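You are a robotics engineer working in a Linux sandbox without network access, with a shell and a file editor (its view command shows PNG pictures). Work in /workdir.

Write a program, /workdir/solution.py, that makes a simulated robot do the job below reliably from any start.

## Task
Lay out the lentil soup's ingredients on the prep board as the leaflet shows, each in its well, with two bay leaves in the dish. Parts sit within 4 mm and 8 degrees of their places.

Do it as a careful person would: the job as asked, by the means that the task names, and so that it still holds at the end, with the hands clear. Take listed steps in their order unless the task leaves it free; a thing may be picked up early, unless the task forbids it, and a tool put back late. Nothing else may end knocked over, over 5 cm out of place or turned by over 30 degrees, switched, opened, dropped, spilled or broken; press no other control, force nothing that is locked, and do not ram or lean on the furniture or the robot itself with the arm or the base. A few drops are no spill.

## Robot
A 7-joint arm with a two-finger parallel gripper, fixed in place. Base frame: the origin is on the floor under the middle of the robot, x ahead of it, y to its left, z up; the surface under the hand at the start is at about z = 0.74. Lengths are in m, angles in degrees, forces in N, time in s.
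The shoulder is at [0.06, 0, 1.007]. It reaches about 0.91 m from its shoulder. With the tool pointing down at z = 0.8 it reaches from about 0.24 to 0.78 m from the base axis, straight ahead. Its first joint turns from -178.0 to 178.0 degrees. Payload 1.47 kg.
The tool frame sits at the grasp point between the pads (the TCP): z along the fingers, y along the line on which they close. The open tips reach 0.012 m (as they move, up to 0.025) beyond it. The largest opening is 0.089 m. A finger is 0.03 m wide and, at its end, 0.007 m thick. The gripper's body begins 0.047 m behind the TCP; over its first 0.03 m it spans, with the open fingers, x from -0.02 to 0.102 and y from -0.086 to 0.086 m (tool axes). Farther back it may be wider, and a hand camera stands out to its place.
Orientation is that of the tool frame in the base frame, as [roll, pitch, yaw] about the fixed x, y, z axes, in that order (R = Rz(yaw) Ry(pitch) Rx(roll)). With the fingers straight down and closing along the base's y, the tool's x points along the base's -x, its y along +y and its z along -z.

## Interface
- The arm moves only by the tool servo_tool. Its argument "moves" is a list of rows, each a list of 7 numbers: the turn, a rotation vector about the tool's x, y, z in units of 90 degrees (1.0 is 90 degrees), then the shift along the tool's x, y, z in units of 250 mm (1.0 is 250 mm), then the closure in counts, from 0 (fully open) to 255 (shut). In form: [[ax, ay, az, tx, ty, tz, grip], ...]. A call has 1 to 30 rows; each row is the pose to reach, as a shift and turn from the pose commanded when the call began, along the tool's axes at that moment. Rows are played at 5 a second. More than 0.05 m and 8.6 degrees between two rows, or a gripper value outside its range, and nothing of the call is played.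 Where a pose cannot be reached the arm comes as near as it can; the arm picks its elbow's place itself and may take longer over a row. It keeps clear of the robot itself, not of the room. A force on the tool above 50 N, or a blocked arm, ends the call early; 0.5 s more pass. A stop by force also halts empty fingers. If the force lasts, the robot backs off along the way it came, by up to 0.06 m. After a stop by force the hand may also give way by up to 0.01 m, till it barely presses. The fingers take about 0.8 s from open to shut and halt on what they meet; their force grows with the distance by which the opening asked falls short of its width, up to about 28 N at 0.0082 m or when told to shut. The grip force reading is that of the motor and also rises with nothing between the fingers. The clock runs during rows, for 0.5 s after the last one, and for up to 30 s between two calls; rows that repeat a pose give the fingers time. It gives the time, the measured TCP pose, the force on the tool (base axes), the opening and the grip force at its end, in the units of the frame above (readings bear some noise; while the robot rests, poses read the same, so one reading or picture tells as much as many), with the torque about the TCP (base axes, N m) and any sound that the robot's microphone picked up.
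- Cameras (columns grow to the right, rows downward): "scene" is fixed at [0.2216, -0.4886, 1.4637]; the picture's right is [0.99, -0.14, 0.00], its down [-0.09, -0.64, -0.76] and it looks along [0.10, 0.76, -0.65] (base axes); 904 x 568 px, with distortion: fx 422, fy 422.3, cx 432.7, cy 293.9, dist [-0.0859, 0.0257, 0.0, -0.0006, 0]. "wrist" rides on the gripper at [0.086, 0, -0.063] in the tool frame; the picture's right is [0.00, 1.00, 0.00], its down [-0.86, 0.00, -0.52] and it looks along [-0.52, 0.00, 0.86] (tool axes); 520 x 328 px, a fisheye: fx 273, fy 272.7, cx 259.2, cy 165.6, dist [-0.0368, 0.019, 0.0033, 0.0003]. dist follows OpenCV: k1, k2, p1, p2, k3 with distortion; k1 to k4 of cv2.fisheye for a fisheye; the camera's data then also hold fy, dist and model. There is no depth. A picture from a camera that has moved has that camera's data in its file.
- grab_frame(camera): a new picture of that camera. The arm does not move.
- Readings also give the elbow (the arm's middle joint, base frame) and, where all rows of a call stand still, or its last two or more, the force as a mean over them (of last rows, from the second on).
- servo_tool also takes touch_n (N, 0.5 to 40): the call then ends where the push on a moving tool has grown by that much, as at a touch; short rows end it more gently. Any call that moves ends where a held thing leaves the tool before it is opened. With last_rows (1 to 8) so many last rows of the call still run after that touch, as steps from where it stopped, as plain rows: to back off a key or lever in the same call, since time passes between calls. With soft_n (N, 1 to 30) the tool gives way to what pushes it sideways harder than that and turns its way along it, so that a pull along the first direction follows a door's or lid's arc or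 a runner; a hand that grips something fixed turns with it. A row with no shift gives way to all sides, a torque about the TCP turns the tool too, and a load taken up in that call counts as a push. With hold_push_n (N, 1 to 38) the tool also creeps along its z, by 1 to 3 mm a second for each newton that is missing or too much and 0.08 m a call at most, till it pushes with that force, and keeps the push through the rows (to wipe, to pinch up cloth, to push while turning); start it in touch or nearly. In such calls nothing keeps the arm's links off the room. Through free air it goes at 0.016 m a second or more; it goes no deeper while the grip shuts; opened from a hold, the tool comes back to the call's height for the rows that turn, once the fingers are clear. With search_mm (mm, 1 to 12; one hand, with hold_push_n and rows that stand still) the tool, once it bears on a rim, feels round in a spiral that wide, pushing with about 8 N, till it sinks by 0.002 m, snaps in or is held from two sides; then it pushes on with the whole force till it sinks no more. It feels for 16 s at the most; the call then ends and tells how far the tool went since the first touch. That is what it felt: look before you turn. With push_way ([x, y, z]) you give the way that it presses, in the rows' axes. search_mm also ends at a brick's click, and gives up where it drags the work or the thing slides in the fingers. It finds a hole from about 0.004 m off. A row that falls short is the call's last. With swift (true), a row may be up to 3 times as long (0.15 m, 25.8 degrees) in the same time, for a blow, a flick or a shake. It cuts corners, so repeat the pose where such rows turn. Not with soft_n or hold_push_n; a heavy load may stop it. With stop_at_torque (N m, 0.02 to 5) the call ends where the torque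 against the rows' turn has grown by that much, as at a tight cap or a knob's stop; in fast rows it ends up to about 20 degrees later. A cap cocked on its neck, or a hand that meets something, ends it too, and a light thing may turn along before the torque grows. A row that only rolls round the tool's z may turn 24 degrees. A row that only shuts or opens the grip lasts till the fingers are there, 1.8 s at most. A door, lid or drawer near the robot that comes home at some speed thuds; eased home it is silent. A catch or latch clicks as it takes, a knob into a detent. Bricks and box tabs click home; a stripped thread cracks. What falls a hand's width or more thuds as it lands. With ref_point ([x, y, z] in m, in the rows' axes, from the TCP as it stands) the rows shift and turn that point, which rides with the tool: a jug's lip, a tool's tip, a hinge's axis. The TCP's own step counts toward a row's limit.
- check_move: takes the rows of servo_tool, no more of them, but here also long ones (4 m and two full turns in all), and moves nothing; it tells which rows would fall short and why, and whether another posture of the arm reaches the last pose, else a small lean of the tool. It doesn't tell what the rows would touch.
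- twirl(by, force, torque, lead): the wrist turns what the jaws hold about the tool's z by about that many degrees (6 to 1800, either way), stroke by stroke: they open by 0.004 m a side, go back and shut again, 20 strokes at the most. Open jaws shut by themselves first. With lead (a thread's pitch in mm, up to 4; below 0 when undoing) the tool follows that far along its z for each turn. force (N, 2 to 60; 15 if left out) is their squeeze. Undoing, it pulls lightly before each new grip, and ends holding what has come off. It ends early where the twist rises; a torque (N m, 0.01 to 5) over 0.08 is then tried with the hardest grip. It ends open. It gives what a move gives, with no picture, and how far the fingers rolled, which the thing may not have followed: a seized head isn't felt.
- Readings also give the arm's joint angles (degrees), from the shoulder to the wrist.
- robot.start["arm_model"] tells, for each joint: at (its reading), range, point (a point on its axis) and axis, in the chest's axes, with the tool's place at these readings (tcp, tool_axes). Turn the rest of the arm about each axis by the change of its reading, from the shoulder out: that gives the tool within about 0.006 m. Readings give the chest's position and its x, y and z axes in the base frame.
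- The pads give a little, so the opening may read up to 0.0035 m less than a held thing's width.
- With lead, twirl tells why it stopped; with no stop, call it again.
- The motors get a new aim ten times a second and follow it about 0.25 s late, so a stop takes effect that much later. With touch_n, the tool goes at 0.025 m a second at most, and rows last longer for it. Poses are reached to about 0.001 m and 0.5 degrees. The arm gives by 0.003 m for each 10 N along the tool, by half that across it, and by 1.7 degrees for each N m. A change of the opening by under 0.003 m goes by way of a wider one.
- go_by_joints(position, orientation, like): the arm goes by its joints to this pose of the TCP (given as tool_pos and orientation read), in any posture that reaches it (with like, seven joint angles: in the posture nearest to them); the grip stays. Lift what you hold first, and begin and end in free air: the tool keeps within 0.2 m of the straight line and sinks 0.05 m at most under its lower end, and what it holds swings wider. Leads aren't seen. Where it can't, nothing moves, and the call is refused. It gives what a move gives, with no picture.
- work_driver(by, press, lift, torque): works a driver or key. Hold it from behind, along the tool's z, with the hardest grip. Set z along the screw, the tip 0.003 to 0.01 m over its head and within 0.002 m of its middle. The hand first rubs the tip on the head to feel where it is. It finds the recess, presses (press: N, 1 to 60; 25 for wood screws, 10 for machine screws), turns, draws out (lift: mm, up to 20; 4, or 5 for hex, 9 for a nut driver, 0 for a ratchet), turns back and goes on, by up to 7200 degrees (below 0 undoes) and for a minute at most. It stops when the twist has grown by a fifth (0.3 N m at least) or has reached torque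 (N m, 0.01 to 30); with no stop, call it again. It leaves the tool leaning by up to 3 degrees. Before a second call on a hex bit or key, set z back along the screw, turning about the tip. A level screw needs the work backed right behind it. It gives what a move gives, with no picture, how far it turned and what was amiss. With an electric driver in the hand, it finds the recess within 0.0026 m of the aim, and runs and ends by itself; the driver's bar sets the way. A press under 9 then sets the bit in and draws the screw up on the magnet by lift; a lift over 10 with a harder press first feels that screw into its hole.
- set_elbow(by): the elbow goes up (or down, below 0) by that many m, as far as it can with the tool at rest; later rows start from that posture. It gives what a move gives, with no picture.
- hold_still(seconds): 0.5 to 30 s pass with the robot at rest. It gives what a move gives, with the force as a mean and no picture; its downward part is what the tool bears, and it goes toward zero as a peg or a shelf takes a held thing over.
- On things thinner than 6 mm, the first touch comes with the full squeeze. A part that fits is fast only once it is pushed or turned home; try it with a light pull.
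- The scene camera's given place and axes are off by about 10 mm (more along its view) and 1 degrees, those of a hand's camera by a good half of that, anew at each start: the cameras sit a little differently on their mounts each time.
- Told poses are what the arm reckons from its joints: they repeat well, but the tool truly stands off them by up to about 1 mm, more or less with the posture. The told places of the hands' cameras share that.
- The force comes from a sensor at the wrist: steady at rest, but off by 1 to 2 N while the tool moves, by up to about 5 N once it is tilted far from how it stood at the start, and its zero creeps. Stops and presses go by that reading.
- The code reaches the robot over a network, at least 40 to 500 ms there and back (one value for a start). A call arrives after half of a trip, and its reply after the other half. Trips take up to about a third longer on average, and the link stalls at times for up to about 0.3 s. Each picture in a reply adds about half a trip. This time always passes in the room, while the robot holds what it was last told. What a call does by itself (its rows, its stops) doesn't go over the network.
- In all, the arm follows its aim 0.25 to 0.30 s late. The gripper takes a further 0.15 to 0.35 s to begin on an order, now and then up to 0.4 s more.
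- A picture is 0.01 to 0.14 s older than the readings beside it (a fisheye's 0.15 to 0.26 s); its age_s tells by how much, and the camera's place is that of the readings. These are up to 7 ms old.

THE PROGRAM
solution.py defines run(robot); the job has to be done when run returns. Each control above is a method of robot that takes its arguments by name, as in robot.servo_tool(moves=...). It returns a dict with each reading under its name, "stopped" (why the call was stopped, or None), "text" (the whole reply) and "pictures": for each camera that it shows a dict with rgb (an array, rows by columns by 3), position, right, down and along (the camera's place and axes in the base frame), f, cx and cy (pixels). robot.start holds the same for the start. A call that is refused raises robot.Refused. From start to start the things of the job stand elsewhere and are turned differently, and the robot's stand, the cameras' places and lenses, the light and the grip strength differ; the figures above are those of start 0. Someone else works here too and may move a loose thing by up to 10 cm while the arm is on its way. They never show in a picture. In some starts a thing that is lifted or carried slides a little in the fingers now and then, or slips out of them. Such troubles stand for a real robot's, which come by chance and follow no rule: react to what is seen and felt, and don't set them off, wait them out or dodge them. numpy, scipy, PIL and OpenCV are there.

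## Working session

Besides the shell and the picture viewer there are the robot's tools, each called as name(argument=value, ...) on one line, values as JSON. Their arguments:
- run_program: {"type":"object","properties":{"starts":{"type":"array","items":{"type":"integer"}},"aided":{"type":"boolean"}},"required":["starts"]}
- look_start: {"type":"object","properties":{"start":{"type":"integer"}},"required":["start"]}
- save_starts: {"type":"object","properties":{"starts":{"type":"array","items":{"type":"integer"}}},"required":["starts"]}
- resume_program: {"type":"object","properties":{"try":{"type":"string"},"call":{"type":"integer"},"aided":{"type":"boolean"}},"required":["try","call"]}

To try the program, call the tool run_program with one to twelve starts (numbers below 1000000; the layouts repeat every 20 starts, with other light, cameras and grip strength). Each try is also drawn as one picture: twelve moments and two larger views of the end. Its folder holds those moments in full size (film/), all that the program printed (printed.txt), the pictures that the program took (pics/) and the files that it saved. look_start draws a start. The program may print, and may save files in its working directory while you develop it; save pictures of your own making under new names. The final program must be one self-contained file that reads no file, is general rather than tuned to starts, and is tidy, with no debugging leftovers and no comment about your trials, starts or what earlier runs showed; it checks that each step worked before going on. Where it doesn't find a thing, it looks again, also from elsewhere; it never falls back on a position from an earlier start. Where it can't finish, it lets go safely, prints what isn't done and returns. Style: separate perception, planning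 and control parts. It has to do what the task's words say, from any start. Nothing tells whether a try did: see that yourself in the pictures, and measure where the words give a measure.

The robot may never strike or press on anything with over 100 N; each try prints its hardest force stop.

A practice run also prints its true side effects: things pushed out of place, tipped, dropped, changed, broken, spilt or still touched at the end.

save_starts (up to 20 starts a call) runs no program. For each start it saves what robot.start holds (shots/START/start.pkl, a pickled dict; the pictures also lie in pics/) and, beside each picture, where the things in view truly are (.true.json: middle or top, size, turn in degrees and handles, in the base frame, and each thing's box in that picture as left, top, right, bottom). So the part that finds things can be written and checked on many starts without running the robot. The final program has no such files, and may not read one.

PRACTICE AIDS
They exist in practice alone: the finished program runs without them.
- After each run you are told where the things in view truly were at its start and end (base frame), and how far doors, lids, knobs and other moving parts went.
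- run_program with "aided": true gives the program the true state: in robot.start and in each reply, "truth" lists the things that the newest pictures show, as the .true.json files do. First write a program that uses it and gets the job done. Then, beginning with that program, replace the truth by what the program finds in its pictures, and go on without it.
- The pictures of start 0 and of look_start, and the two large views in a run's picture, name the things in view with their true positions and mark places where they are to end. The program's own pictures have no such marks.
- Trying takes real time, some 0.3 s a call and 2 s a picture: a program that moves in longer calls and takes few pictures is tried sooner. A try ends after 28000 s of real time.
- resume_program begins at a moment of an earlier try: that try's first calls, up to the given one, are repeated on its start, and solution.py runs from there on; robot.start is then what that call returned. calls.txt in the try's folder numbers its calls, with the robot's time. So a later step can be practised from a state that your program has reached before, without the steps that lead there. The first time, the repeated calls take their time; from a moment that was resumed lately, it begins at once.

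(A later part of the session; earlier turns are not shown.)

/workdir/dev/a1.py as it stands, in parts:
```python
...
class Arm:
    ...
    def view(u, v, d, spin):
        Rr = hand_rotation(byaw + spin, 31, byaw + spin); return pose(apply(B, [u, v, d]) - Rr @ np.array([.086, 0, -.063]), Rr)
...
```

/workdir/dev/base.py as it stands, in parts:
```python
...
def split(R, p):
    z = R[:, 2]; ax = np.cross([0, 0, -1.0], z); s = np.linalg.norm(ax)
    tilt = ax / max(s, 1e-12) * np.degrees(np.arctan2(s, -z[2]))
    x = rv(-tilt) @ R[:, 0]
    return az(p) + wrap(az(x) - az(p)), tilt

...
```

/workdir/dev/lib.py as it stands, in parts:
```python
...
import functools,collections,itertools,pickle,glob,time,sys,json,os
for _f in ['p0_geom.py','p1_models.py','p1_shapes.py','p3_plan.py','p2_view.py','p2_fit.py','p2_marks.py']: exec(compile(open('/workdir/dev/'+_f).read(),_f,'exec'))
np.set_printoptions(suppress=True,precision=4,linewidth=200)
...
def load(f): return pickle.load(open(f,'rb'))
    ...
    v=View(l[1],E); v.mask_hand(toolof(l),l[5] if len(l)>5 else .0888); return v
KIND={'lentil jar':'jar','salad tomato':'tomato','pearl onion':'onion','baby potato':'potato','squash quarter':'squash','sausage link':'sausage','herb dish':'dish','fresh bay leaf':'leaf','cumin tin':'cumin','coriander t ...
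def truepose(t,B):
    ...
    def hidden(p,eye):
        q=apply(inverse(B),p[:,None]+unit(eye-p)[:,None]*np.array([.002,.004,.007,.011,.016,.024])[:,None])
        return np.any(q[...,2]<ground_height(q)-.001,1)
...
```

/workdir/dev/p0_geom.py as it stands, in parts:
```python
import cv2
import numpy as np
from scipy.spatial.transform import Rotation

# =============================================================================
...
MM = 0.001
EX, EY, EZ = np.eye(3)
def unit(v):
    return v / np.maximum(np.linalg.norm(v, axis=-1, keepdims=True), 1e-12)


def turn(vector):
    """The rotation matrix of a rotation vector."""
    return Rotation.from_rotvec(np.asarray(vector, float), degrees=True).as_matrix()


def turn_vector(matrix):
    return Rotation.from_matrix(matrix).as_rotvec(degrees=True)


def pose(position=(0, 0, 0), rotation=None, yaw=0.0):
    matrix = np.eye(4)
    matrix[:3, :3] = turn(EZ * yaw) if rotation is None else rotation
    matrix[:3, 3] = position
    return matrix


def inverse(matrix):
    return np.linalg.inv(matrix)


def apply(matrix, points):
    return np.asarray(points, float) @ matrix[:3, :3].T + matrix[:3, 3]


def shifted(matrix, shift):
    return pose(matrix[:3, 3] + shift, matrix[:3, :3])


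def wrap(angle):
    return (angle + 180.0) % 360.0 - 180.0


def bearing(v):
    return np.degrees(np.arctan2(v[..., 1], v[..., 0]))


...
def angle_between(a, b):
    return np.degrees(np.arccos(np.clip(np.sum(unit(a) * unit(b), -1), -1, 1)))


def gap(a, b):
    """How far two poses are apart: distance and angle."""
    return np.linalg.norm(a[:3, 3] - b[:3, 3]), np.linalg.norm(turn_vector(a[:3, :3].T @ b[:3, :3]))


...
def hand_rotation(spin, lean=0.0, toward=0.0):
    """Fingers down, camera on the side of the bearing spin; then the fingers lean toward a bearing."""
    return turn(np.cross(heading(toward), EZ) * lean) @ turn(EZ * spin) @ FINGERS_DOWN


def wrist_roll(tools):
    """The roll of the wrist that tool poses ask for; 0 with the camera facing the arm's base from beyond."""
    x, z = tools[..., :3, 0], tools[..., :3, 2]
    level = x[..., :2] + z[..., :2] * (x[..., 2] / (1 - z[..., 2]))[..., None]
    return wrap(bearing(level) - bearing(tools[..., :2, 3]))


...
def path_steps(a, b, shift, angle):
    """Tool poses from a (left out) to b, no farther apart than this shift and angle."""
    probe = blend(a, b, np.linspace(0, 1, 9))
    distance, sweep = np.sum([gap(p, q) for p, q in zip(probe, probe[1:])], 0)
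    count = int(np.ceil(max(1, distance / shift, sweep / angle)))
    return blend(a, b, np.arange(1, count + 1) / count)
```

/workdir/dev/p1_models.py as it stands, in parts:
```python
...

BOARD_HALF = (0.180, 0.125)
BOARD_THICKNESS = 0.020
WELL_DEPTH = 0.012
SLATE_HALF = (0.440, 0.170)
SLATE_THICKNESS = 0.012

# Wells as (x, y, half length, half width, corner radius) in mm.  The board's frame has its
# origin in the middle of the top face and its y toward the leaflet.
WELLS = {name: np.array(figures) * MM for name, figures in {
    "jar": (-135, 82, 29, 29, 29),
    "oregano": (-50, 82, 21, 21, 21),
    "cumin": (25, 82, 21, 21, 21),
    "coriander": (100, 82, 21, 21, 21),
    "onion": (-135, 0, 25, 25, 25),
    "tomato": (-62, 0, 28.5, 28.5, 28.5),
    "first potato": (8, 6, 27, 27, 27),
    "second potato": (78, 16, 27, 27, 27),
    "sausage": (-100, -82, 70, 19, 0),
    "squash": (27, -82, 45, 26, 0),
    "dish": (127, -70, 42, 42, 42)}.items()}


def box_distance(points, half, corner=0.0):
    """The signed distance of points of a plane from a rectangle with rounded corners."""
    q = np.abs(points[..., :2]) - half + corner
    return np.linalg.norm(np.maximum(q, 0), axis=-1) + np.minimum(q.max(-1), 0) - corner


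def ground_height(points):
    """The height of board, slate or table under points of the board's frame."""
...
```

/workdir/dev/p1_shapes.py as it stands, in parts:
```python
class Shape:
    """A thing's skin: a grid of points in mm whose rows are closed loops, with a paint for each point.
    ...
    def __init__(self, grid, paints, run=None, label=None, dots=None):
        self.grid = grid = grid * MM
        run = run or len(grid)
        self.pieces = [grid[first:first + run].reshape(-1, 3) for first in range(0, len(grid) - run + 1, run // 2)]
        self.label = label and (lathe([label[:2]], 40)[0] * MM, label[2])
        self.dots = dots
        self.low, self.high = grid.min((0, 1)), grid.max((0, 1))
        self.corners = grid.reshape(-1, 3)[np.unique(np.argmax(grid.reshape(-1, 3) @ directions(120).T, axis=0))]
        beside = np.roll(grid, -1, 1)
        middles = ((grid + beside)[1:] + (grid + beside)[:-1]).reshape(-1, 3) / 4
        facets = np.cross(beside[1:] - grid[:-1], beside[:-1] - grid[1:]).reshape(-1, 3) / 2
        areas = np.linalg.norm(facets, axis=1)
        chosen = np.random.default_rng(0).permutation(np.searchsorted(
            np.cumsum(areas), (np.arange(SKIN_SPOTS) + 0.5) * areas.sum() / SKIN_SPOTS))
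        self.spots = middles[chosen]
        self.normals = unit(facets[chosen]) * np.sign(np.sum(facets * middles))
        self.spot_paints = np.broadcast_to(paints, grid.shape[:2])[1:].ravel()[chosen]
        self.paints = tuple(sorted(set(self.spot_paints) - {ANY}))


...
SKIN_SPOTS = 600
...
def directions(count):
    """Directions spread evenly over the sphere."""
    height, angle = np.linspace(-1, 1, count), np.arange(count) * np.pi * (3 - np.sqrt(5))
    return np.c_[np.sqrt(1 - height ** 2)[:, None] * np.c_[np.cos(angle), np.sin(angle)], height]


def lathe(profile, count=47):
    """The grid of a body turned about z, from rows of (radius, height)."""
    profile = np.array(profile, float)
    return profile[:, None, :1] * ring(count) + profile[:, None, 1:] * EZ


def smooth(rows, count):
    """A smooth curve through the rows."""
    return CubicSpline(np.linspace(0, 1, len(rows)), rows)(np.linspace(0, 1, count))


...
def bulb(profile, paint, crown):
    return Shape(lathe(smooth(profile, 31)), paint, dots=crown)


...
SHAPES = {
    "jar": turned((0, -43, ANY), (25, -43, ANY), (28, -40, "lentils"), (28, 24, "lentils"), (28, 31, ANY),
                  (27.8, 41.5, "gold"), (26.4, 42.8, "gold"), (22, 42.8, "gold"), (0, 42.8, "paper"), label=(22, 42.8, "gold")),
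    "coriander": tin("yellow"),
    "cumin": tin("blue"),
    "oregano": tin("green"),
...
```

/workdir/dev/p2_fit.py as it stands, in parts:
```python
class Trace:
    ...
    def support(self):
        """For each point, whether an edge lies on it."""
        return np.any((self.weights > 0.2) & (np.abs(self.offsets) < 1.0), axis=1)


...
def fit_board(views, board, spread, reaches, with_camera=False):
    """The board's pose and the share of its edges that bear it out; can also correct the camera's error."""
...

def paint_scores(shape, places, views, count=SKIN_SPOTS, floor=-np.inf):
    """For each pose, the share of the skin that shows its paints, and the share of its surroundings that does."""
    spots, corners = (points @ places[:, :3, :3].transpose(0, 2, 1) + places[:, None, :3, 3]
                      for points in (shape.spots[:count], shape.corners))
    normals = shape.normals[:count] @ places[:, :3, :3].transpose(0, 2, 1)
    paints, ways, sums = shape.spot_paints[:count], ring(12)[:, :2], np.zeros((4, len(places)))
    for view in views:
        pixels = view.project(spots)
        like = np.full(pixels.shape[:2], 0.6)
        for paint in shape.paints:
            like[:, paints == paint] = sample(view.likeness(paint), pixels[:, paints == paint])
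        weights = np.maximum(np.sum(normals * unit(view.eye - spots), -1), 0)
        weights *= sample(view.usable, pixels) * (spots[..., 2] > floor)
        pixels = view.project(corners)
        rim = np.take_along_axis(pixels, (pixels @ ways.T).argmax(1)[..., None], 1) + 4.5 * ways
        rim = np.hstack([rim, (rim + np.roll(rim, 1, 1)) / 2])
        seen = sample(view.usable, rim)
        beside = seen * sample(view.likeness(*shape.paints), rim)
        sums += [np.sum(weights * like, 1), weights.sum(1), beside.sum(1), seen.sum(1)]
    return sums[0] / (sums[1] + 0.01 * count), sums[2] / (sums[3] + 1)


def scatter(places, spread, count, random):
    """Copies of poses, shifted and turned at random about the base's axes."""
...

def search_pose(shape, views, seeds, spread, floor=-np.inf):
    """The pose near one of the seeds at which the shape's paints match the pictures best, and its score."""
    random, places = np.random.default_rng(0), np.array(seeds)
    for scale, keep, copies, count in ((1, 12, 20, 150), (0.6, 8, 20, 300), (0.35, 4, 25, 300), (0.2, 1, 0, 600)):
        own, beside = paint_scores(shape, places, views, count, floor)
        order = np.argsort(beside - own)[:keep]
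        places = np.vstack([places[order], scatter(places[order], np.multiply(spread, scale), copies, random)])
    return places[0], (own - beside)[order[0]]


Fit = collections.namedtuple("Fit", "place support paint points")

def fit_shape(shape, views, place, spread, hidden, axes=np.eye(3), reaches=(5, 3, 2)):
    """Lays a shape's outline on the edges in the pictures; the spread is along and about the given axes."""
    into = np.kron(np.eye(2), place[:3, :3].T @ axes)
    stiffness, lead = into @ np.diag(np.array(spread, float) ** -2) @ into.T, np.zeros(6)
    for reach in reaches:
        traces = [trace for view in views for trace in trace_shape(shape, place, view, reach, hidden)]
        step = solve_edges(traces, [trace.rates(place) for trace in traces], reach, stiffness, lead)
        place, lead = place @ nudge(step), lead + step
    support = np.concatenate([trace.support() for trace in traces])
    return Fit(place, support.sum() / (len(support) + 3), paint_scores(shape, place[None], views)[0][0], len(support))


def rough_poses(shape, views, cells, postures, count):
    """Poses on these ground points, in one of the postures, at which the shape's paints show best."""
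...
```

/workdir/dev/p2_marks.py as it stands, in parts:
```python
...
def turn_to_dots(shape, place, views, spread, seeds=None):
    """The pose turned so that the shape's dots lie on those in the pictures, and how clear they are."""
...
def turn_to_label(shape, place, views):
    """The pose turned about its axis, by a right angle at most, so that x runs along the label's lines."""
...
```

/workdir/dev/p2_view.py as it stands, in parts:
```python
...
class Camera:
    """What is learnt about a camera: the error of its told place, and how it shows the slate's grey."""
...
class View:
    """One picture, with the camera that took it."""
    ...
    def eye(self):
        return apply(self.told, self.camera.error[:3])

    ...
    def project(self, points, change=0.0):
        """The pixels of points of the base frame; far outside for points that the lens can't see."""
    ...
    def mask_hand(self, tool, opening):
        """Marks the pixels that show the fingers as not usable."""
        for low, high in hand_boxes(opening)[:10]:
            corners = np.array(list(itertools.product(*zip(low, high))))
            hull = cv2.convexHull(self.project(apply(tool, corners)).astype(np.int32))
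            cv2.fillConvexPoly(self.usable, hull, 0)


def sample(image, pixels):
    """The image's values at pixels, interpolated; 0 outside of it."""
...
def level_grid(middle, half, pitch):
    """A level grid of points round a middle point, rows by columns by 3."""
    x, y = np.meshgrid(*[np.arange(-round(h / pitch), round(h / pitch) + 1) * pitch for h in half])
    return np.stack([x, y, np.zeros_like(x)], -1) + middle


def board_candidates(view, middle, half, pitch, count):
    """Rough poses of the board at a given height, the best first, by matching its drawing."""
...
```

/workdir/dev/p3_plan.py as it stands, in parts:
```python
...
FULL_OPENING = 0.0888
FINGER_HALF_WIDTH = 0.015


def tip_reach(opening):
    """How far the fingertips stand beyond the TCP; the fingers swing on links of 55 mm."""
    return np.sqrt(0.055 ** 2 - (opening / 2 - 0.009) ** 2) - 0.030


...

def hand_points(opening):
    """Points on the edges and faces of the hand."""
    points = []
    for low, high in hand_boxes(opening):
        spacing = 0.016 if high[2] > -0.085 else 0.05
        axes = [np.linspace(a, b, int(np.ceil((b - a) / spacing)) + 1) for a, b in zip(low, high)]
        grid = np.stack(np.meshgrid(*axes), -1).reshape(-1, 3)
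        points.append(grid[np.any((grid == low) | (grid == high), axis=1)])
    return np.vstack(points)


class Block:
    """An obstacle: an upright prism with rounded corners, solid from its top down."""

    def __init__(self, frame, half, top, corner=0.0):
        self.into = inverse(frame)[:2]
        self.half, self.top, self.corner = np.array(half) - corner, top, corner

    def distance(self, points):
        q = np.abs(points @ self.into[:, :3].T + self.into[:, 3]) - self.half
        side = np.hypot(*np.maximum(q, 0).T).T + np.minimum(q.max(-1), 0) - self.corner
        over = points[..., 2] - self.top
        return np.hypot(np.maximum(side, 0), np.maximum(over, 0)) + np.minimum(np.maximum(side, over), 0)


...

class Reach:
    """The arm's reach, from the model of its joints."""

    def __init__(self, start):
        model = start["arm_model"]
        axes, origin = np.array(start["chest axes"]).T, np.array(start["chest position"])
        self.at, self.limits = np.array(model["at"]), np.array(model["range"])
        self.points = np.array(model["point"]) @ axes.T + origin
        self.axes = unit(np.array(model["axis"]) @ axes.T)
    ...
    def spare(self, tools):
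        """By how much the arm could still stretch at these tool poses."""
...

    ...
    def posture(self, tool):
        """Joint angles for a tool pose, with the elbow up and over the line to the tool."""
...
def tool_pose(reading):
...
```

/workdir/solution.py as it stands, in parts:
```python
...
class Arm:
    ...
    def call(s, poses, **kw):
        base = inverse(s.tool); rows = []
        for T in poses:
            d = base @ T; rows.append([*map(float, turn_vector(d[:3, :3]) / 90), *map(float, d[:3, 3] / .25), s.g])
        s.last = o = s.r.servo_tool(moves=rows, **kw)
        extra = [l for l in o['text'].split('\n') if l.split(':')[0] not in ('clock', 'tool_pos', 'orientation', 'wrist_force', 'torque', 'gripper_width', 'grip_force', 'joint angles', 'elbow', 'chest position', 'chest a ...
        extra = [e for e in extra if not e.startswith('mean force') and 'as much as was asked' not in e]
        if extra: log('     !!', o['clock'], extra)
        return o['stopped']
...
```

```bash
cd /workdir/runs && for d in 009_* 010_*; do echo $d $(grep "END fresh" $d/log.txt | sed -E 's/END fresh bay leaf//; s/ +/ /g') $(grep "END herb" $d/log.txt | sed -E 's/END herb dish//; s/ +/ /g') $(grep "END baby" $d/log.txt | sed -E 's/END baby potato//; s/ +/ /g') $(grep "END squ" $d/log.txt | sed -E 's/END squash quarter//; s/ +/ /g'); done; cat */log.txt | grep '!!' | sed -E 's/^ *!! [0-9.]+ //; s/[0-9]+\.?[0-9]*/N/g' | sort | uniq -c | sort -rn | cut -c1-260 | head -20; cd ../dev; cat slides.py; python3 slides.py | head -40
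```

```text
009_start1 [123. -59.4 -6. ] -7 1 [124.5 -83.4 -6. ] -1 3 [126.6 -70. 2. ] 1 0 [6.4 6.4 8. ] -2 5 [77.1 16.3 8. ] 0 5 [ 26.9 -80.6 13. ] 7 14
009_start10 [124.5 -60.8 -6. ] -5 3 [124.5 -82. -6. ] 1 3 [127.3 -69.3 2. ] 0 0 [7.8 6.4 8. ] 0 5 [77.8 15.6 8. ] 0 5 [ 26.2 -81.3 8. ] -1 0
009_start2 [124.8 -61.6 -6. ] -4 3 [123.7 -83.5 -6. ] -5 3 [126.8 -70.8 2. ] 1 0 [8.6 5.5 8. ] 0 5 [78.1 15.6 8. ] 0 5 [ 27.6 -81.8 8. ] 0 0
009_start3 [123. -59.4 -6. ] -3 3 [124.5 -80.6 -6. ] -6 3 [127.3 -70.7 2. ] 1 0 [7.8 4.9 8. ] -2 5 [78.5 16.3 8. ] 0 5 [ 26.9 -83.4 8. ] 0 0
009_start5 [122.3 -61.5 -6. ] -6 5 [122.3 -82.7 -6. ] -4 5 [126.6 -70. 2. ] -1 0 [7.1 5.7 8. ] 0 5 [76.4 15.6 8. ] 0 5 [ 27.6 -82.7 8. ] 0 0
009_start7 [123.7 -60.1 -6. ] -5 5 [123.7 -84.1 -6. ] -6 5 [128. -68.6 2. ] 0 0 [7.8 6.4 8. ] -2 5 [77.8 15.6 8. ] 1 5 [ 26.9 -83.4 8. ] 0 0
010_start104 [127.3 -60.8 -6. ] -4 3 [126.6 -82.7 -6. ] -3 3 [126.6 -70. 2. ] 1 0 [8.5 5.7 8. ] 0 5 [77.8 17. 8. ] 0 5 [ 27.6 -82.7 8. ] 0 0
010_start106 [123. -60.8 -6. ] -2 3 [123. -82. -6.] 0 3 [127.3 -70.7 2. ] 1 0 [7.1 5.7 8. ] -3 5 [78.5 16.3 8. ] 0 5 [ 27.6 -82.7 8. ] 0 0
010_start108 [126.6 -61.5 -6. ] -3 3 [128. -82.7 -6. ] -2 3 [127.3 -70.7 2. ] 0 0 [7.1 5.7 8. ] 0 5 [76.4 15.6 8. ] 0 5 [ 27.6 -82.7 8. ] 0 0
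010_start109 [123.7 -60.1 -6. ] -4 3 [128.7 -82. -6. ] -5 3 [126.6 -70. 2. ] 3 0 [7.1 5.7 8. ] 0 5 [79.2 15.6 8. ] 0 5 [ 27.6 -82.7 8. ] 0 0
010_start111 [126.6 -60.1 -6. ] -5 3 [128.7 -82. -6. ] -5 3 [127.3 -70.7 2. ] 0 0 [8.5 5.7 8. ] 0 5 [77.1 16.3 8. ] 0 5 [ 27.6 -82.7 8. ] 0 0
010_start112 [126.6 -60.1 -6. ] -5 3 [127.3 -82. -6. ] -6 3 [127.3 -70.7 2. ] 2 0 [6.4 6.4 8. ] 0 5 [76.4 15.6 8. ] 0 5 [ 27.6 -82.7 8. ] 0 0
010_start113 [128. -61.5 -6. ] -4 3 [125.9 -83.4 -6. ] -4 3 [127.3 -70.7 2. ] -4 0 [5.7 5.7 8. ] 0 5 [79.2 15.6 8. ] 0 5 [ 26.9 -83.4 8. ] 0 0
010_start114 [126.6 -61.5 -6. ] -7 3 [127.3 -82. -6. ] -5 3 [127.3 -70.7 2. ] 1 0 [7.1 5.7 8. ] 0 5 [77.8 15.6 8. ] 0 5 [ 28.3 -83.4 8. ] -1 0
010_start115 [126.6 -60.1 -6. ] -5 3 [125.9 -82. -6. ] -5 3 [127.3 -69.3 2. ] 0 0 [7.8 6.4 8. ] 0 5 [79.2 15.6 8. ] 0 5 [ 27.6 -82.7 8. ] 0 0
010_start117 [127.3 -60.8 -6. ] -3 3 [126.6 -82.7 -6. ] -5 3 [126.6 -70. 2. ] 0 0 [7.8 6.4 8. ] 0 5 [78.5 16.3 8. ] 1 5 [ 26.9 -83.4 8. ] 0 0
010_start118 [126.6 -60.1 -6. ] -4 3 [128. -81.3 -6. ] -6 3 [126.6 -70. 2. ] 0 0 [7.8 6.4 8. ] 0 5 [77.8 17. 8. ] 0 5 [ 27.6 -82.7 8. ] 0 0
010_start119 [127.3 -60.8 -6. ] -5 3 [124.5 -83.4 -6. ] -3 3 [127.3 -69.3 2. ] 0 0 [10.6 7.8 8. ] 0 1 [77.1 16.3 8. ] 0 5 [-24. -19.8 19. ] -4 98
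     10 ['stopped in row N: the held thing left the tool; the commanded pose is now the measured one']
      9 ['mean force: [-N, -N, N]'] None ['grip_force', 'joint angles', 'elbow', "joints allow a turn about the tool's z of", 'chest position', 'chest axes', 'truth', 'pictures']
      8 ['mean force: [-N, N, N]'] None ['grip_force', 'joint angles', 'elbow', "joints allow a turn about the tool's z of", 'chest position', 'chest axes', 'truth', 'pictures']
      5 ['mean force: [N, N, N]'] None ['grip_force', 'joint angles', 'elbow', "joints allow a turn about the tool's z of", 'chest position', 'chest axes', 'truth', 'pictures']
      4 ['mean force: [-N, N, -N]'] None ['grip_force', 'joint angles', 'elbow', "joints allow a turn about the tool's z of", 'chest position', 'chest axes', 'truth', 'pictures']
      3 ['mean force: [N, -N, N]'] None ['grip_force', 'joint angles', 'elbow', "joints allow a turn about the tool's z of", 'chest position', 'chest axes', 'truth', 'pictures']
      1 ['mean force: [-N, -N, N]', 'heard: thud'] None ['joint angles', 'elbow', "joints allow a turn about the tool's z of", 'chest position', 'chest axes', 'heard', 'truth', 'pictures']
      1 ['heard: thud']
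import re,glob,sys,numpy as np
for f in sorted(glob.glob(f'/workdir/runs/{sys.argv[1]}_*/log.txt')):
    out=[];cur=None;ref=None;n=0
    for l in open(f):
        if 'attempt' in l: cur=l.split()[0]+l.split()[1][:3];n=0
        if 'plan' in l:
            n+=1
            if n>1: out.append(cur+' REPLAN')
        if re.search('MOVED|LOST|!!|fallen|no grip',l): out.append(cur and cur+' '+l.strip()[:130])
        m=re.match(r'\s+(\w+) [\d.]+ w .*\] (-?\d+) (\d+) inhand \[(.*)\]',l)
        if m:
            v=np.array(m[4].split(),float)
            if m[1]=='shut': ref=v;t0=int(m[3])
            if m[1] in('lift','over') and (np.linalg.norm(v-ref)>2.2 or abs(int(m[3])-t0)>2 and 'fresh' not in cur): out.append(f'{cur}:{m[1]} {np.round(v-ref,1)} tilt{m[3]}')
            if m[1]=='left' and int(m[3])>5: out.append(f'{cur}:left tilt{m[3]}')
    print(f.split('/')[3],out)Traceback (most recent call last):
  File "/workdir/dev/slides.py", line 2, in <module>
    for f in sorted(glob.glob(f'/workdir/runs/{sys.argv[1]}_*/log.txt')):
                                               ~~~~~~~~^^^
IndexError: list index out of range
```

```bash
cd /workdir/dev; python3 slides.py 009; python3 slides.py 010; grep -n -B2 -A12 "^squash" ../runs/009_start1/log.txt | cut -c1-150; sed -n 1,12p ../runs/010_start106/calls.txt | cut -c1-200; grep -A22 "^salad" ../runs/010_start106/log.txt | cut -c1-150 | head -24
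```

```text
009_start1 ["saladtom !! 136.1 ['stopped in row 1: the held thing left the tool; the commanded pose is now the measured one']", 'saladtom:lift [ 1.7 -0.1 -4. ] tilt1', 'saladtom:over [ 2.  -2.3 -3. ] tilt1', 'saladtom LOST stopped in row 1: the held thing left the tool; the commanded pose is now the measured one', 'saladtom fallen', 'squashqua:lift [0.3 1.1 2.6] tilt12', 'squashqua:over [0.  1.2 2.1] tilt12', 'squashqua:left tilt14']
009_start10 ["saladtom !! 131.2 ['stopped in row 1: the held thing left the tool; the commanded pose is now the measured one']", 'saladtom:lift [-0.7  1.2  2.5] tilt0', 'saladtom LOST stopped in row 1: the held thing left the tool; the commanded pose is now the measured one', "saladtom !! 153.4 ['stopped in row 2: the held thing left the tool; the commanded pose is now the measured one']", 'squashqua:over [0.  1.1 1. ] tilt3', 'freshbay:over [-1.   0.2  4.3] tilt42']
009_start2 []
009_start3 ['cumintin:over [-0.5  1.3  3.9] tilt0', "saladtom !! 108.1 ['stopped in row 2: the held thing left the tool; the commanded pose is now the measured one']", 'sausagelin:left tilt11']
009_start5 []
009_start7 ["saladtom !! 114.4 ['stopped in row 2: the held thing left the tool; the commanded pose is now the measured one']", "saladtom !! 116.5 ['stopped in row 2: the held thing left the tool; the commanded pose is now the measured one']"]
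010_start104 ['lentiljar:over [-0.8 -0.7  2.7] tilt0']
010_start106 ["saladtom !! 115.3 ['stopped in row 1: the held thing left the tool; the commanded pose is now the measured one']", "saladtom !! 117.3 ['stopped in row 1: the held thing left the tool; the commanded pose is now the measured one']", 'saladtom:lift [-1.3 -0.9 34.8] tilt0', 'saladtom:over [-1.3 -0.9 34.8] tilt0', 'saladtom LOST stopped in row 1: the held thing left the tool; the commanded pose is now the measured one', 'freshbay:over [-0.2  0.7  4.3] tilt42', "freshbay !! 297.3 ['heard: thud']", 'freshbay:over [-0.3  1.3  5.1] tilt42']
010_start108 ['sausagelin:left tilt11']
010_start109 ['coriandertin REPLAN', 'freshbay:over [-0.4  1.   4.9] tilt42']
010_start111 []
010_start112 ['sausagelin:left tilt11']
010_start113 ['coriandertin REPLAN', "saladtom !! 120.8 ['stopped in row 1: the held thing left the tool; the commanded pose is now the measured one']", 'saladtom:lift [ 1.2 -1.3 35.2] tilt0', 'saladtom:over [ 1.2 -1.3 35.2] tilt0', 'saladtom LOST stopped in row 1: the held thing left the tool; the commanded pose is now the measured one', 'babypot:over [0.1 1.3 1.8] tilt5']
010_start114 []
010_start115 ['lentiljar:over [-2.8 -0.2  8.4] tilt4', 'oreganotin:over [-1.1  0.3  3.6] tilt0', 'sausagelin:left tilt11']
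010_start117 []
010_start118 []
010_start119 ['coriandertin REPLAN', 'coriandertin REPLAN', 'oreganotin:left tilt25', "squashqua !! 194.5 ['stopped in row 9: the held thing left the tool; the commanded pose is now the measured one']", 'squashqua:over [12.7 34.8 85.6] tilt98', 'squashqua LOST stopped in row 9: the held thing left the tool; the commanded pose is now the measured one', 'squashqua fallen', 'freshbay:over [-1.2  0.7  4.6] tilt42']
92-    open 214.1 w 0.0527 gf 0.0 obj [77.1 16.3  8. ] 0 5 inhand [-1.2 -0.4 17. ] 
93-    left 215.5 w 0.0527 gf 0.1 obj [77.1 16.3  8. ] 0 5 inhand [-0.4 -1.  76.7] 
94:squash quarter0 attempt 0
95-  plan cost 1.5 clear 0.015 0.026 lean 16 roll 94 119 yaw 0 spare 0.115
96-    hover 226.8 w 0.0575 gf 0.2 obj [-270.1  110.3    0. ] 8 0 inhand [-12.2   0.7  64.5] 
97-    down 228.9 w 0.0575 gf 0.0 obj [-270.1  110.3    0. ] 8 0 inhand [-0.8 -0.2 22.4] 
98-    shut 231.4 w 0.0316 gf 27.4 obj [-270.8  112.4    1. ] 13 4 inhand [ 0.4  0.7 24.2] 
99-    lift 233.1 w 0.0292 gf 26.6 obj [-272.2  112.4   31. ] 15 12 inhand [ 0.7  1.8 26.8] 
100-    over 238.9 w 0.0289 gf 26.3 obj [ 26.2 -79.9  25. ] 7 12 inhand [ 0.4  1.9 26.3] 
101-    short by 10.6 [-0.1, -0.5, 0.3]
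102-    touch 242.2 w 0.0286 gf 24.6 obj [ 24.7 -79.9  13. ] 8 16 inhand [ 0.8  1.8 27.7] 
103-    open 243.9 w 0.0483 gf 0.0 obj [ 26.9 -80.6  13. ] 7 14 inhand [-1.1  1.  27. ] 
104-    left 245.4 w 0.0483 gf 0.0 obj [ 26.9 -80.6  13. ] 7 14 inhand [-17.6   1.8  85.2] 
105-sausage link0 attempt 0
106-  plan cost 0.2 clear 0.072 0.014 lean 0 roll -25 -76 yaw 0 spare 0.250
1 2.8 s go_by_joints
2 3.1 s grab_frame
3 6.6 s servo_tool
4 6.8 s grab_frame
5 10.6 s servo_tool
6 10.8 s grab_frame
7 14.3 s servo_tool
8 14.6 s grab_frame
9 18.4 s servo_tool
10 18.7 s grab_frame
11 22.8 s servo_tool
12 23.1 s grab_frame
salad tomato0 attempt 0
  plan cost 0.0 clear 0.025 0.018 lean 0 roll 72 96 yaw 0 spare 0.216
    hover 111.0 w 0.0725 gf 0.1 obj [-294.9    4.9    2. ] 0 0 inhand [ 0.1  0.3 59.4] 
    down 112.8 w 0.0725 gf 0.0 obj [-294.9    4.9    2. ] 0 0 inhand [-0.4 -0.4 15. ] 
     !! 115.3 ['stopped in row 1: the held thing left the tool; the commanded pose is now the measured one']
    shut 115.3 w 0.0499 gf 4.0 obj [-294.9    4.9    2. ] 0 0 inhand [ 0.  -0.2 15.2] 
     !! 117.3 ['stopped in row 1: the held thing left the tool; the commanded pose is now the measured one']
    lift 117.3 w 0.0481 gf 0.0 obj [-293.4    3.5    2. ] -2 0 inhand [-1.3 -1.1 50. ] 
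    over 117.3 w 0.0481 gf 0.0 obj [-293.4    3.5    2. ] -2 0 inhand [-1.3 -1.1 50. ] 
  LOST stopped in row 1: the held thing left the tool; the commanded pose is now the measured one
    lost 120.5 w 0.08 gf 0.0 obj [-293.4    3.5    2. ] -2 0 inhand [ -1.8  -1.2 110.1] 
    lost2 120.5 w 0.08 gf 0.0 obj [-293.4    3.5    2. ] -2 0 inhand [ -1.8  -1.2 110.1] 
salad tomato0 attempt 1
  plan cost 0.0 clear 0.030 0.018 lean 0 roll -30 -4 yaw 0 spare 0.218
    hover 129.0 w 0.0719 gf 0.1 obj [-293.4    3.5    2. ] -2 0 inhand [ 0.3  0.1 59.7] 
    down 130.8 w 0.0719 gf 0.1 obj [-293.4    3.5    2. ] -2 0 inhand [-0.1  0.4 14.6] 
    shut 132.2 w 0.0496 gf 3.4 obj [-293.4    3.5    2. ] -2 0 inhand [-0.4 -0.1 14.8] 
    lift 133.2 w 0.0496 gf 3.3 obj [-293.4    3.5   36. ] -2 0 inhand [ 0.2 -0.2 15.7] 
    over 135.2 w 0.0496 gf 3.4 obj [-62.2   0.   33. ] 0 1 inhand [-0.   0.4 14.8] 
    short by -0.4 [0.2, -0.2, 0.7]
    touch 138.3 w 0.0496 gf 3.6 obj [-61.5  -0.7   9. ] 0 0 inhand [-0.9  0.2 15.4] 
    open 140.0 w 0.0623 gf 0.2 obj [-61.5  -0.7  10. ] 0 0 inhand [-0.9  0.2 14.4] 
    left 141.3 w 0.0623 gf 0.0 obj [-61.5  -0.7  10. ] 0 0 inhand [-0.3  0.6 74.8] 
pearl onion0 attempt 0
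```

```bash
cd /workdir/dev && cp p2_fit.py p2_fit.bak && python3 - <<'E'
import re
s=open('p2_fit.py').read()
s=s.replace('def paint_scores(shape, places, views, count=SKIN_SPOTS, floor=-np.inf):','def paint_scores(shape, places, views, count=SKIN_SPOTS, hidden=None):')
s=s.replace('''        weights = np.maximum(np.sum(normals * unit(view.eye - spots), -1), 0)
        weights *= sample(view.usable, pixels) * (spots[..., 2] > floor)
''','''        weights = np.maximum(np.sum(normals * unit(view.eye - spots), -1), 0) * sample(view.usable, pixels)
        if hidden:
            weights *= ~hidden(spots, view.eye)
''')
s=s.replace('def search_pose(shape, views, seeds, spread, floor=-np.inf):','def search_pose(shape, views, seeds, spread, hidden=None):').replace('count, floor)','count, hidden)')
s=s.replace('and its score."""\n    random, places','."""\n    random, places').replace('pictures best, ."""','pictures best."""').replace('return places[0], (own - beside)[order[0]]','return places[0]')
s=s.replace('Fit = collections.namedtuple("Fit", "place support paint points")','# A fitted pose; its quality is the share of the outline that lies on edges times that of the skin in its paint.\nFit = collections.namedtuple("Fit", "place quality")')
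s=s.replace('return Fit(place, support.sum() / (len(support) + 3), paint_scores(shape, place[None], views)[0][0], len(support))','own, _ = paint_scores(shape, place[None], views, hidden=hidden)\n    return Fit(place, own[0] * support.sum() / (len(support) + 3))')
open('p2_fit.py','w').write(s)
s=open('p1_shapes.py').read()
s=s.replace('''        self.dots = dots
''','''        self.dots = dots
        self.cloud = ndimage.zoom(np.concatenate([grid, grid[:, :1]], 1), (3, 4, 1), order=1).reshape(-1, 3)
''')
open('p1_shapes.py','w').write(s)
E
python3 - <<'E'
import sys; sys.path.insert(0,'/workdir/dev')
from lib import *
for k,s in SHAPES.items(): print(k,s.low*1000,s.high*1000,len(s.cloud))
st=load('/workdir/shots/0/start.pkl'); p=st['pictures']['wrist']; v=View(p,Camera()); print(inverse(tool_pose(st))@v.told); print({k:(v if k!='rgb' else v.shape) for k,v in p.items()})
E
grep -A9 "^fresh" ../runs/010_start106/log.txt | cut -c1-140; grep -A8 -E "^(herb|pearl|baby|squash)" ../runs/010_start108/log.txt | grep -E "shut|over|short" | cut -c1-140
```

```text
jar [-27.9375 -27.9844 -43.    ] [28.     27.9844 42.8   ] 23616
coriander [-19.7558 -19.7889 -19.    ] [19.8    19.7889 19.    ] 13248
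cumin [-19.7558 -19.7889 -19.    ] [19.8    19.7889 19.    ] 13248
oregano [-19.7558 -19.7889 -19.    ] [19.8    19.7889 19.    ] 13248
paprika [-19.7558 -19.7889 -19.    ] [19.8    19.7889 19.    ] 13248
tomato [-25.8846 -25.928  -22.1454] [25.9425 25.928  21.0118] 17856
onion [-24.8606 -24.9024 -22.0529] [24.9163 24.9024 22.9759] 17856
potato [-25.4361 -20.9773 -19.4704] [25.7865 22.1224 19.4162] 17856
squash [-41.3 -20.7 -20. ] [41.3    21.134  19.6923] 7200
sausage [-58.1765 -16.0976 -13.7678] [61.6887 16.4711 13.7678] 4608
dish [-46.5957 -46.6739 -14.5   ] [46.7    46.6739 13.6   ] 21312
leaf [-30.     -10.3356  -0.6   ] [30.     10.3356  0.6   ] 5100
rack [-39.8 -19.8 -13. ] [39.8 19.8 13. ] 3000
[[-0.002  -0.8561 -0.5168  0.0861]
 [ 1.     -0.0023 -0.0001 -0.0002]
 [-0.0012 -0.5168  0.8561 -0.0625]
 [ 0.      0.      0.      1.    ]]
{'position': array([0.1754, 0.3125, 1.118 ]), 'right': array([0.002 , 1.    , 0.0012]), 'down': array([ 0.8561, -0.0023,  0.5168]), 'along': array([ 0.5168, -0.0001, -0.8561]), 'f': 273.0, 'cx': 259.2, 'cy': 165.6, 'fy': 272.7, 'dist': array([-0.0368,  0.019 ,  0.0033,  0.0003]), 'model': 'fisheye', 'age_s': 0.179, 'rgb': (328, 520, 3)}
fresh bay leaf0 attempt 0
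    hover 271.5 w 0.022 gf 0.0 obj [ 369.8 -115.3   15. ] -6 77 inhand [-7.7 -6.6 74.2] 
    down 273.4 w 0.022 gf 0.0 obj [ 369.8 -115.3   15. ] -6 77 inhand [-2.  -1.5 35.9] 
    shut 275.0 w 0.002 gf 22.4 obj [ 368.4 -115.3   16. ] -34 88 inhand [-2.6 -1.  35.2] 
    lift 276.0 w 0.002 gf 22.2 obj [ 370.5 -116.    50. ] -119 91 inhand [-2.6 -0.6 35.9] 
    over 280.4 w 0.0017 gf 21.7 obj [122.3 -58.7  48. ] -1 42 inhand [-2.8 -0.3 39.5] 
    short by -0.4 [0.2, -0.1, 0.2]
    touch 283.3 w 0.0017 gf 21.4 obj [120.9 -60.1  13. ] -1 42 inhand [-2.9 -0.8 39.5] 
    open 284.9 w 0.0081 gf 0.1 obj [120.9 -60.1  10. ] -1 39 inhand [-3.3  1.5 41.7] 
    left 288.1 w 0.0081 gf 0.1 obj [123.  -60.8  -6. ] -2 3 inhand [-11.9  56.6 118.4] 
fresh bay leaf1 attempt 0
    hover 290.7 w 0.022 gf 0.1 obj [ 410.1 -116.    15. ] -6 77 inhand [-9.6 -5.1 75. ] 
    down 292.4 w 0.022 gf 0.0 obj [ 410.1 -116.    15. ] -6 77 inhand [-0.8 -2.7 36.6] 
    shut 293.9 w 0.002 gf 22.1 obj [ 408.  -115.3   16. ] -29 88 inhand [-0.8 -1.6 36.1] 
    lift 295.0 w 0.0017 gf 22.3 obj [ 412.2 -115.3   51. ] -127 91 inhand [-0.2 -0.7 36.4] 
     !! 297.3 ['heard: thud']
    over 298.3 w 0.0017 gf 21.9 obj [120.2 -79.2  46. ] -1 42 inhand [-1.1 -0.3 41.2] 
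    short by 0.5 [0.2, -0.1, 0.0]
    touch 301.3 w 0.0017 gf 21.1 obj [120.2 -79.2  12. ] -2 42 inhand [-1.3 -0.5 42.2] 
    open 302.8 w 0.0081 gf 0.1 obj [121.6 -79.2  10. ] -2 39 inhand [-1.1  1.8 42.3] 
    hover 126.7 w 0.0703 gf 0.2 obj [-389.6   99.7    6. ] 20 0 inhand [-3.6  1.8 57.6] 
    shut 130.3 w 0.049 gf 7.2 obj [-389.6   99.7    6. ] 20 1 inhand [ 0.7 -0.4 11.7] 
    over 136.8 w 0.049 gf 7.1 obj [-135.1    0.7   36. ] 0 1 inhand [ 1.7  0.9 11.9] 
    short by -0.7 [0.6, 0.0, 0.5]
    hover 144.5 w 0.0635 gf 0.1 obj [-326. -111.    0.] 70 5 inhand [ 7.  -0.8 63.8] 
    shut 148.0 w 0.0426 gf 9.3 obj [-326. -111.    0.] 70 5 inhand [-0.2  0.6 19.4] 
    over 153.6 w 0.0426 gf 9.2 obj [ 7.1  5.7 29. ] 0 5 inhand [-0.5  0.1 20.5] 
    short by 0.4 [0.2, 0.1, 1.1]
    hover 163.3 w 0.0623 gf 0.0 obj [-245.4  -87.     0. ] 105 5 inhand [ 0.3  0.1 61.6] 
    shut 166.8 w 0.0429 gf 11.9 obj [-245.4  -87.     0. ] 105 5 inhand [-0.8  0.2 17.2] 
    over 173.4 w 0.0429 gf 11.2 obj [77.1 16.3 30. ] 0 5 inhand [-0.8 -0.  17.2] 
    short by 0.1 [0.0, 0.4, 0.5]
    hover 187.7 w 0.0581 gf 0.0 obj [-270.1  110.3    0. ] 8 0 inhand [-0.4  0.1 59.8] 
    shut 190.4 w 0.0376 gf 5.2 obj [-269.4  109.6    0. ] 8 0 inhand [-0.4 -1.  15.3] 
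    over 196.3 w 0.0376 gf 5.1 obj [ 27.6 -82.7  30. ] 0 1 inhand [-0.1 -1.6 15.5] 
    short by 0.2 [-0.5, -0.2, 0.8]
    hover 223.5 w 0.0258 gf 0.0 obj [262.3 -99.7  -6. ] 0 0 inhand [ 1.2 24.1 82.3] 
    shut 226.6 w 0.0061 gf 23.5 obj [ 260.9 -101.1   -6. ] 1 0 inhand [-0.4 36.4 38.6] 
    over 229.1 w 0.0061 gf 23.5 obj [126.6 -71.4  24. ] 1 1 inhand [ 0.3 36.5 39. ] 
    short by 0.2 [2.0, 0.3, -1.1]
```

```bash
cd /workdir/dev && python3 - <<'E'
s=open('p1_shapes.py').read()
s=s.replace('return Shape(lathe(smooth(profile, 31)), paint, dots=crown)','return Shape(lathe(np.maximum(smooth(profile, 31), (0, -21.5))), paint, dots=crown)')
open('p1_shapes.py','w').write(s)
s=open('p1_models.py').read()
s=s.replace('''BOARD_HALF = (0.180, 0.125)''','''TABLE_HEIGHT = 0.740
BOARD_HALF = (0.180, 0.125)''').replace('''SLATE_THICKNESS = 0.012
''','''SLATE_THICKNESS = 0.012
BOARD_HEIGHT = TABLE_HEIGHT + SLATE_THICKNESS + BOARD_THICKNESS
''').replace('''# Wells as (x, y, half length, half width, corner radius) in mm.  The board's frame has its
# origin in the middle of the top face and its y toward the leaflet.''','''# Wells as (x, y, half length, half width, corner radius) in mm, in the leaflet's order.  The board's
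# frame has its origin in the middle of the top face and its y toward the leaflet.''')
a=s.index('    "jar": (-135');b=s.index('}.items()}')
s=s[:a]+'''    "jar": (-135, 82, 29, 29, 29),
    "coriander": (100, 82, 21, 21, 21),
    "cumin": (25, 82, 21, 21, 21),
    "oregano": (-50, 82, 21, 21, 21),
    "tomato": (-62, 0, 28.5, 28.5, 28.5),
    "onion": (-135, 0, 25, 25, 25),
    "first potato": (8, 6, 27, 27, 27),
    "second potato": (78, 16, 27, 27, 27),
    "squash": (27, -82, 45, 26, 0),
    "sausage": (-100, -82, 70, 19, 0),
    "dish": (127, -70, 42, 42, 42)}.items()}
LEAF_PLACES = {"first leaf": (0.127, -0.059, -0.006), "second leaf": (0.127, -0.081, -0.006)}
RACK_SLOTS = (-0.020, 0.020)'''+s[b+len('}.items()}'):]
open('p1_models.py','w').write(s)
s=open('p3_plan.py').read()
a=s.index('class Block:');b=s.index('class Reach:')
s=s[:a]+s[b:]
s=s.replace('''        spacing = 0.016 if high[2] > -0.085 else 0.05
''','''        spacing = 0.008 if high[2] > 0.01 else 0.018 if high[2] > -0.085 else 0.05
''').replace('def hand_points(opening):','@functools.lru_cache(maxsize=None)\ndef hand_points(opening):')
s=s.replace('FINGER_HALF_WIDTH = 0.015\n','CAMERA_PLACE, CAMERA_SLANT = np.array([0.086, 0, -0.063]), 31.0\n')
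open('p3_plan.py','w').write(s)
E
cat > p2_scene.py <<'E'


# =============================================================================
# Perception: the scene, as far as it is known.
# =============================================================================

class Thing:
    """A thing of the kit.  Its goal is in the board's frame, its place (None while unknown) in the base frame."""

    def __init__(self, name):
        self.name, self.kind = name, name.split()[-1]
        self.shape, self.goal, self.place = SHAPES[self.kind], None, None
        if name in WELLS:
            self.goal = pose([*WELLS[name][:2], -WELL_DEPTH - self.shape.low[2]])
        elif name in LEAF_PLACES:
            self.goal = pose(LEAF_PLACES[name])

    @property
    def middle(self):
        return self.place[:3, 3]

    @property
    def tilt(self):
        return angle_between(self.place[:3, 2], EZ)

    @property
    def is_round(self):
        """Whether it looks the same however it is turned about its axis."""
        return self.kind in ("tomato", "onion", "dish")


class Terrain:
    """Heights on a grid in the board's frame: of the ground, and of the things and the leaflet on it."""

    PITCH, HALF = 0.002, np.array([0.62, 0.42])
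    GRID = level_grid(np.zeros(3), HALF, PITCH)
    GROUND = ground_height(GRID).astype(np.float32)
    LEAFLET = np.clip((GRID[..., 1] - 0.185) * np.tan(np.radians(60)) - 0.032, -1, 0.24).astype(np.float32)

    def __init__(self, board, things):
        self.into, self.tops, self.grown = inverse(board), self.LEAFLET.copy(), {}
        for thing in things:
            np.maximum.at(self.tops, *self.locate(apply(thing.place, thing.shape.cloud)))
        self.tops = cv2.morphologyEx(self.tops, cv2.MORPH_CLOSE, np.ones((3, 3)))
        self.surface = np.maximum(self.GROUND, self.tops)

    def locate(self, points):
        """The grid cells of points of the base frame, and their heights in the board's frame."""
        local = apply(self.into, points)
        cells = np.rint((np.clip(local[..., :2], -self.HALF, self.HALF) + self.HALF) / self.PITCH).astype(int)
        return (cells[..., 1], cells[..., 0]), local[..., 2].astype(np.float32)

    def heights(self, margin, with_ground):
        """The heights of the things, or of all, grown sideways by a margin."""
        if (margin, with_ground) not in self.grown:
            disc = cv2.getStructuringElement(cv2.MORPH_ELLIPSE, (2 * round(margin / self.PITCH) + 1,) * 2)
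            self.grown[margin, with_ground] = cv2.dilate(self.surface if with_ground else self.tops, disc)
        return self.grown[margin, with_ground]

    def headroom(self, points, margin=0.0, with_ground=True):
        """How high points are over whatever lies within a margin of them."""
        cells, height = self.locate(points)
        return height - self.heights(margin, with_ground)[cells]

    def hidden(self, points, eye):
        """Which points can't be seen from the eye."""
        steps = np.array([3, 6, 10, 15, 22, 31, 43, 58, 76])[:, None] * MM
        return self.headroom(points[..., None, :] + unit(eye - points)[..., None, :] * steps).min(-1) < -MM


SURE, LIKELY = 0.45, 0.30  # qualities of a fit
AT_REST = (0.005, 0.005, 0.0005, 0.5, 0.5, 10)
IN_HAND = np.array([0.003, 0.0007, 0.005, 1.5, 4, 1.5])


class Scene:
    """The board and the things, kept up to date from the hand camera's pictures."""

    def __init__(self):
        self.camera, self.board = Camera(), None
        self.parts = [Thing(name) for name in (*WELLS, *LEAF_PLACES)]
        self.rack = Thing("rack")
        self.things = [Thing("paprika"), self.rack] + self.parts

    def terrain(self, without=None):
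        return Terrain(self.board, [t for t in self.things if t is not without and t.place is not None])

    def spot_board(self, view, guess):
        """Looks for the board near a guess, in a picture from above."""
        score, board = board_candidates(view, guess[:3, 3], 0.36, 0.004, 1)[0]
        self.camera.error[:] = 0
        self.board, support = fit_board([view], board, (0.003, 0.003, 1e-4, 0.01, 0.01, 3), (12, 8, 5, 3), True)
        beside = level_grid(-EZ * BOARD_THICKNESS, (0.22, 0.16), 0.004).reshape(-1, 3)
        pixels = view.project(apply(self.board, beside[box_distance(beside, BOARD_HALF) > 0.015]))
        if score < 0.45 or support.mean() < 0.5:
            return False
        self.camera.grey = np.median(sample(view.rgb, pixels)[sample(view.usable, pixels) > 0.99], axis=0)
        return True

    def calibrate(self, views):
        """Fits the board and the camera's error to pictures from several sides."""
        for reaches in ((14, 10, 6, 3), (3, 2, 2)):
            self.board, support = fit_board(views, self.board, (0.01, 0.01, 0.005, 0.05, 0.05, 3), reaches, True)
        return support.mean() > 0.5

    def board_in(self, views):
        """The board's pose as these pictures show it, which is free of the arm's small errors there."""
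        return fit_board(views, self.board, (0.001, 0.001, 0.0003, 0.05, 0.05, 0.2), (4, 2))[0]

    def follow(self, thing, views):
        """Fits a thing that rests near its last place; tells whether it is there."""
        hidden = self.terrain(thing).hidden
        seeds = scatter(thing.place[None], (0.004, 0.004, 0, 0, 0, 0), 60, np.random.default_rng(0))
        starts = thing.place, search_pose(thing.shape, views, seeds, (0.002, 0.002, 0, 0, 0, 0))
        return self.adopt(thing, views, [fit_shape(thing.shape, views, p, AT_REST, hidden) for p in starts], SURE)

    def search(self, thing, views):
        """Looks for a thing on all the free ground that these pictures show; tells whether it is found."""
        terrain, fits = self.terrain(thing), []
        cells = Terrain.GRID[::3, ::3] + EZ * Terrain.GROUND[::3, ::3, None]
        cells = apply(self.board, cells[terrain.tops[::3, ::3] < Terrain.GROUND[::3, ::3]])
        yaws = [0] if thing.is_round or thing.shape.label else range(0, 360, 15)
        postures = self.board[:3, :3] @ turn(np.outer(yaws, EZ))
        for view in views:
            near = cells[np.linalg.norm(cells[:, :2] - view.eye[:2], axis=1) < 0.24]
            for seeds in rough_poses(thing.shape, [view], near, postures, 3):
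                place = search_pose(thing.shape, [view], seeds, (0.004, 0.004, 0, 0, 0, 10 * (len(yaws) > 1)))
                fits.append(fit_shape(thing.shape, [view], place, AT_REST, terrain.hidden))
        return self.adopt(thing, views, fits, SURE)

    def search_rack(self, leaf, views):
        """Looks for a leaf that stands in a free slot of the rack."""
        rack, terrain = self.rack.place, self.terrain(leaf)
        rack = rack @ pose(yaw=180 * (rack[:3, 0] @ self.board[:3, 0] < 0))
        fits = []
        for slot in RACK_SLOTS:
            seeds = np.array([rack @ pose([slot, aside, 0.022], turn(EY * (lean - 90)) @ turn(EZ * twist))
                              for aside in (-0.003, 0, 0.003) for lean in range(-12, 13, 6) for twist in (-6, 0, 6)])
            if all(t.place is None or gap(t.place, seeds[22])[0] > 0.015 for t in self.parts if t is not leaf):
                place = search_pose(leaf.shape, views, seeds, (0.001, 0.001, 0, 3, 3, 3), terrain.hidden)
                fits.append(fit_shape(leaf.shape, views, place, (0.003, 0.003, 0.001, 5, 5, 4), terrain.hidden))
        return self.adopt(leaf, views, [fit for fit in fits if fit.quality > LIKELY][:1], LIKELY)

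    def adopt(self, thing, views, fits, needed):
        """Takes the best fit as the thing's place if it is good enough, and turns that to the thing's marks."""
        place, quality = max(fits, key=lambda fit: fit.quality, default=(None, 0))
        if quality < needed:
            return False
        if thing.shape.label:
            place = turn_to_label(thing.shape, place, views)
        elif thing.kind == "potato":
            seeds = np.array([pose(place[:3, 3], turn(EZ * yaw) @ place[:3, :3]) for yaw in range(0, 360, 3)])
            place = turn_to_dots(thing.shape, place, views, (0.1, 0.1, 20), seeds)[0]
        thing.place = place
        return True

    def forget_missing(self, view, but):
        """Forgets the places of things that this picture should show and doesn't."""
        for thing in self.things:
            if thing is not but and thing.place is not None and thing.kind != "leaf":
                hidden = self.terrain(thing).hidden
                spots = apply(thing.place, thing.shape.spots[thing.shape.normals @ thing.place[2, :3] > 0])
                seen = sample(view.usable, view.project(spots)) * ~hidden(spots, view.eye)
                if seen.mean() > 0.7 and paint_scores(thing.shape, thing.place[None], [view], hidden=hidden)[0] < 0.25:
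                    thing.place = None

    def in_hand(self, thing, view, tool, grip):
        """The fit of a thing between the fingers, in the tool's frame; it may have slid down from this grip."""
        spread = IN_HAND * (1, 1, 1, *[0.05 if thing.shape.dots else 1] * 3)
        hidden = self.terrain(thing).hidden
        fits = [fit_shape(thing.shape, [view], shifted(tool @ grip, -EZ * slide), spread, hidden, tool[:3, :3], reaches)
                for slide, reaches in ((0, (3, 2)), (0, (7, 4, 2)), (0.005, (7, 4, 2)), (0.010, (7, 4, 2)))]
        place, quality = max(fits, key=lambda fit: fit.quality + 0.02 * (fit is fits[0]))
        return Fit(inverse(tool) @ place, quality)

    def misfit(self, thing, board):
        """How far a thing is from its goal: distance and angle."""
        goal = board @ thing.goal
        distance, angle = gap(goal, thing.place)
        return distance, angle_between(goal[:3, 2], thing.place[:3, 2]) if thing.is_round else angle
E
cat > p3_moves.py <<'E'


# How a kind of thing is held (mm): the point to pinch; the bearings along which the fingers may close and
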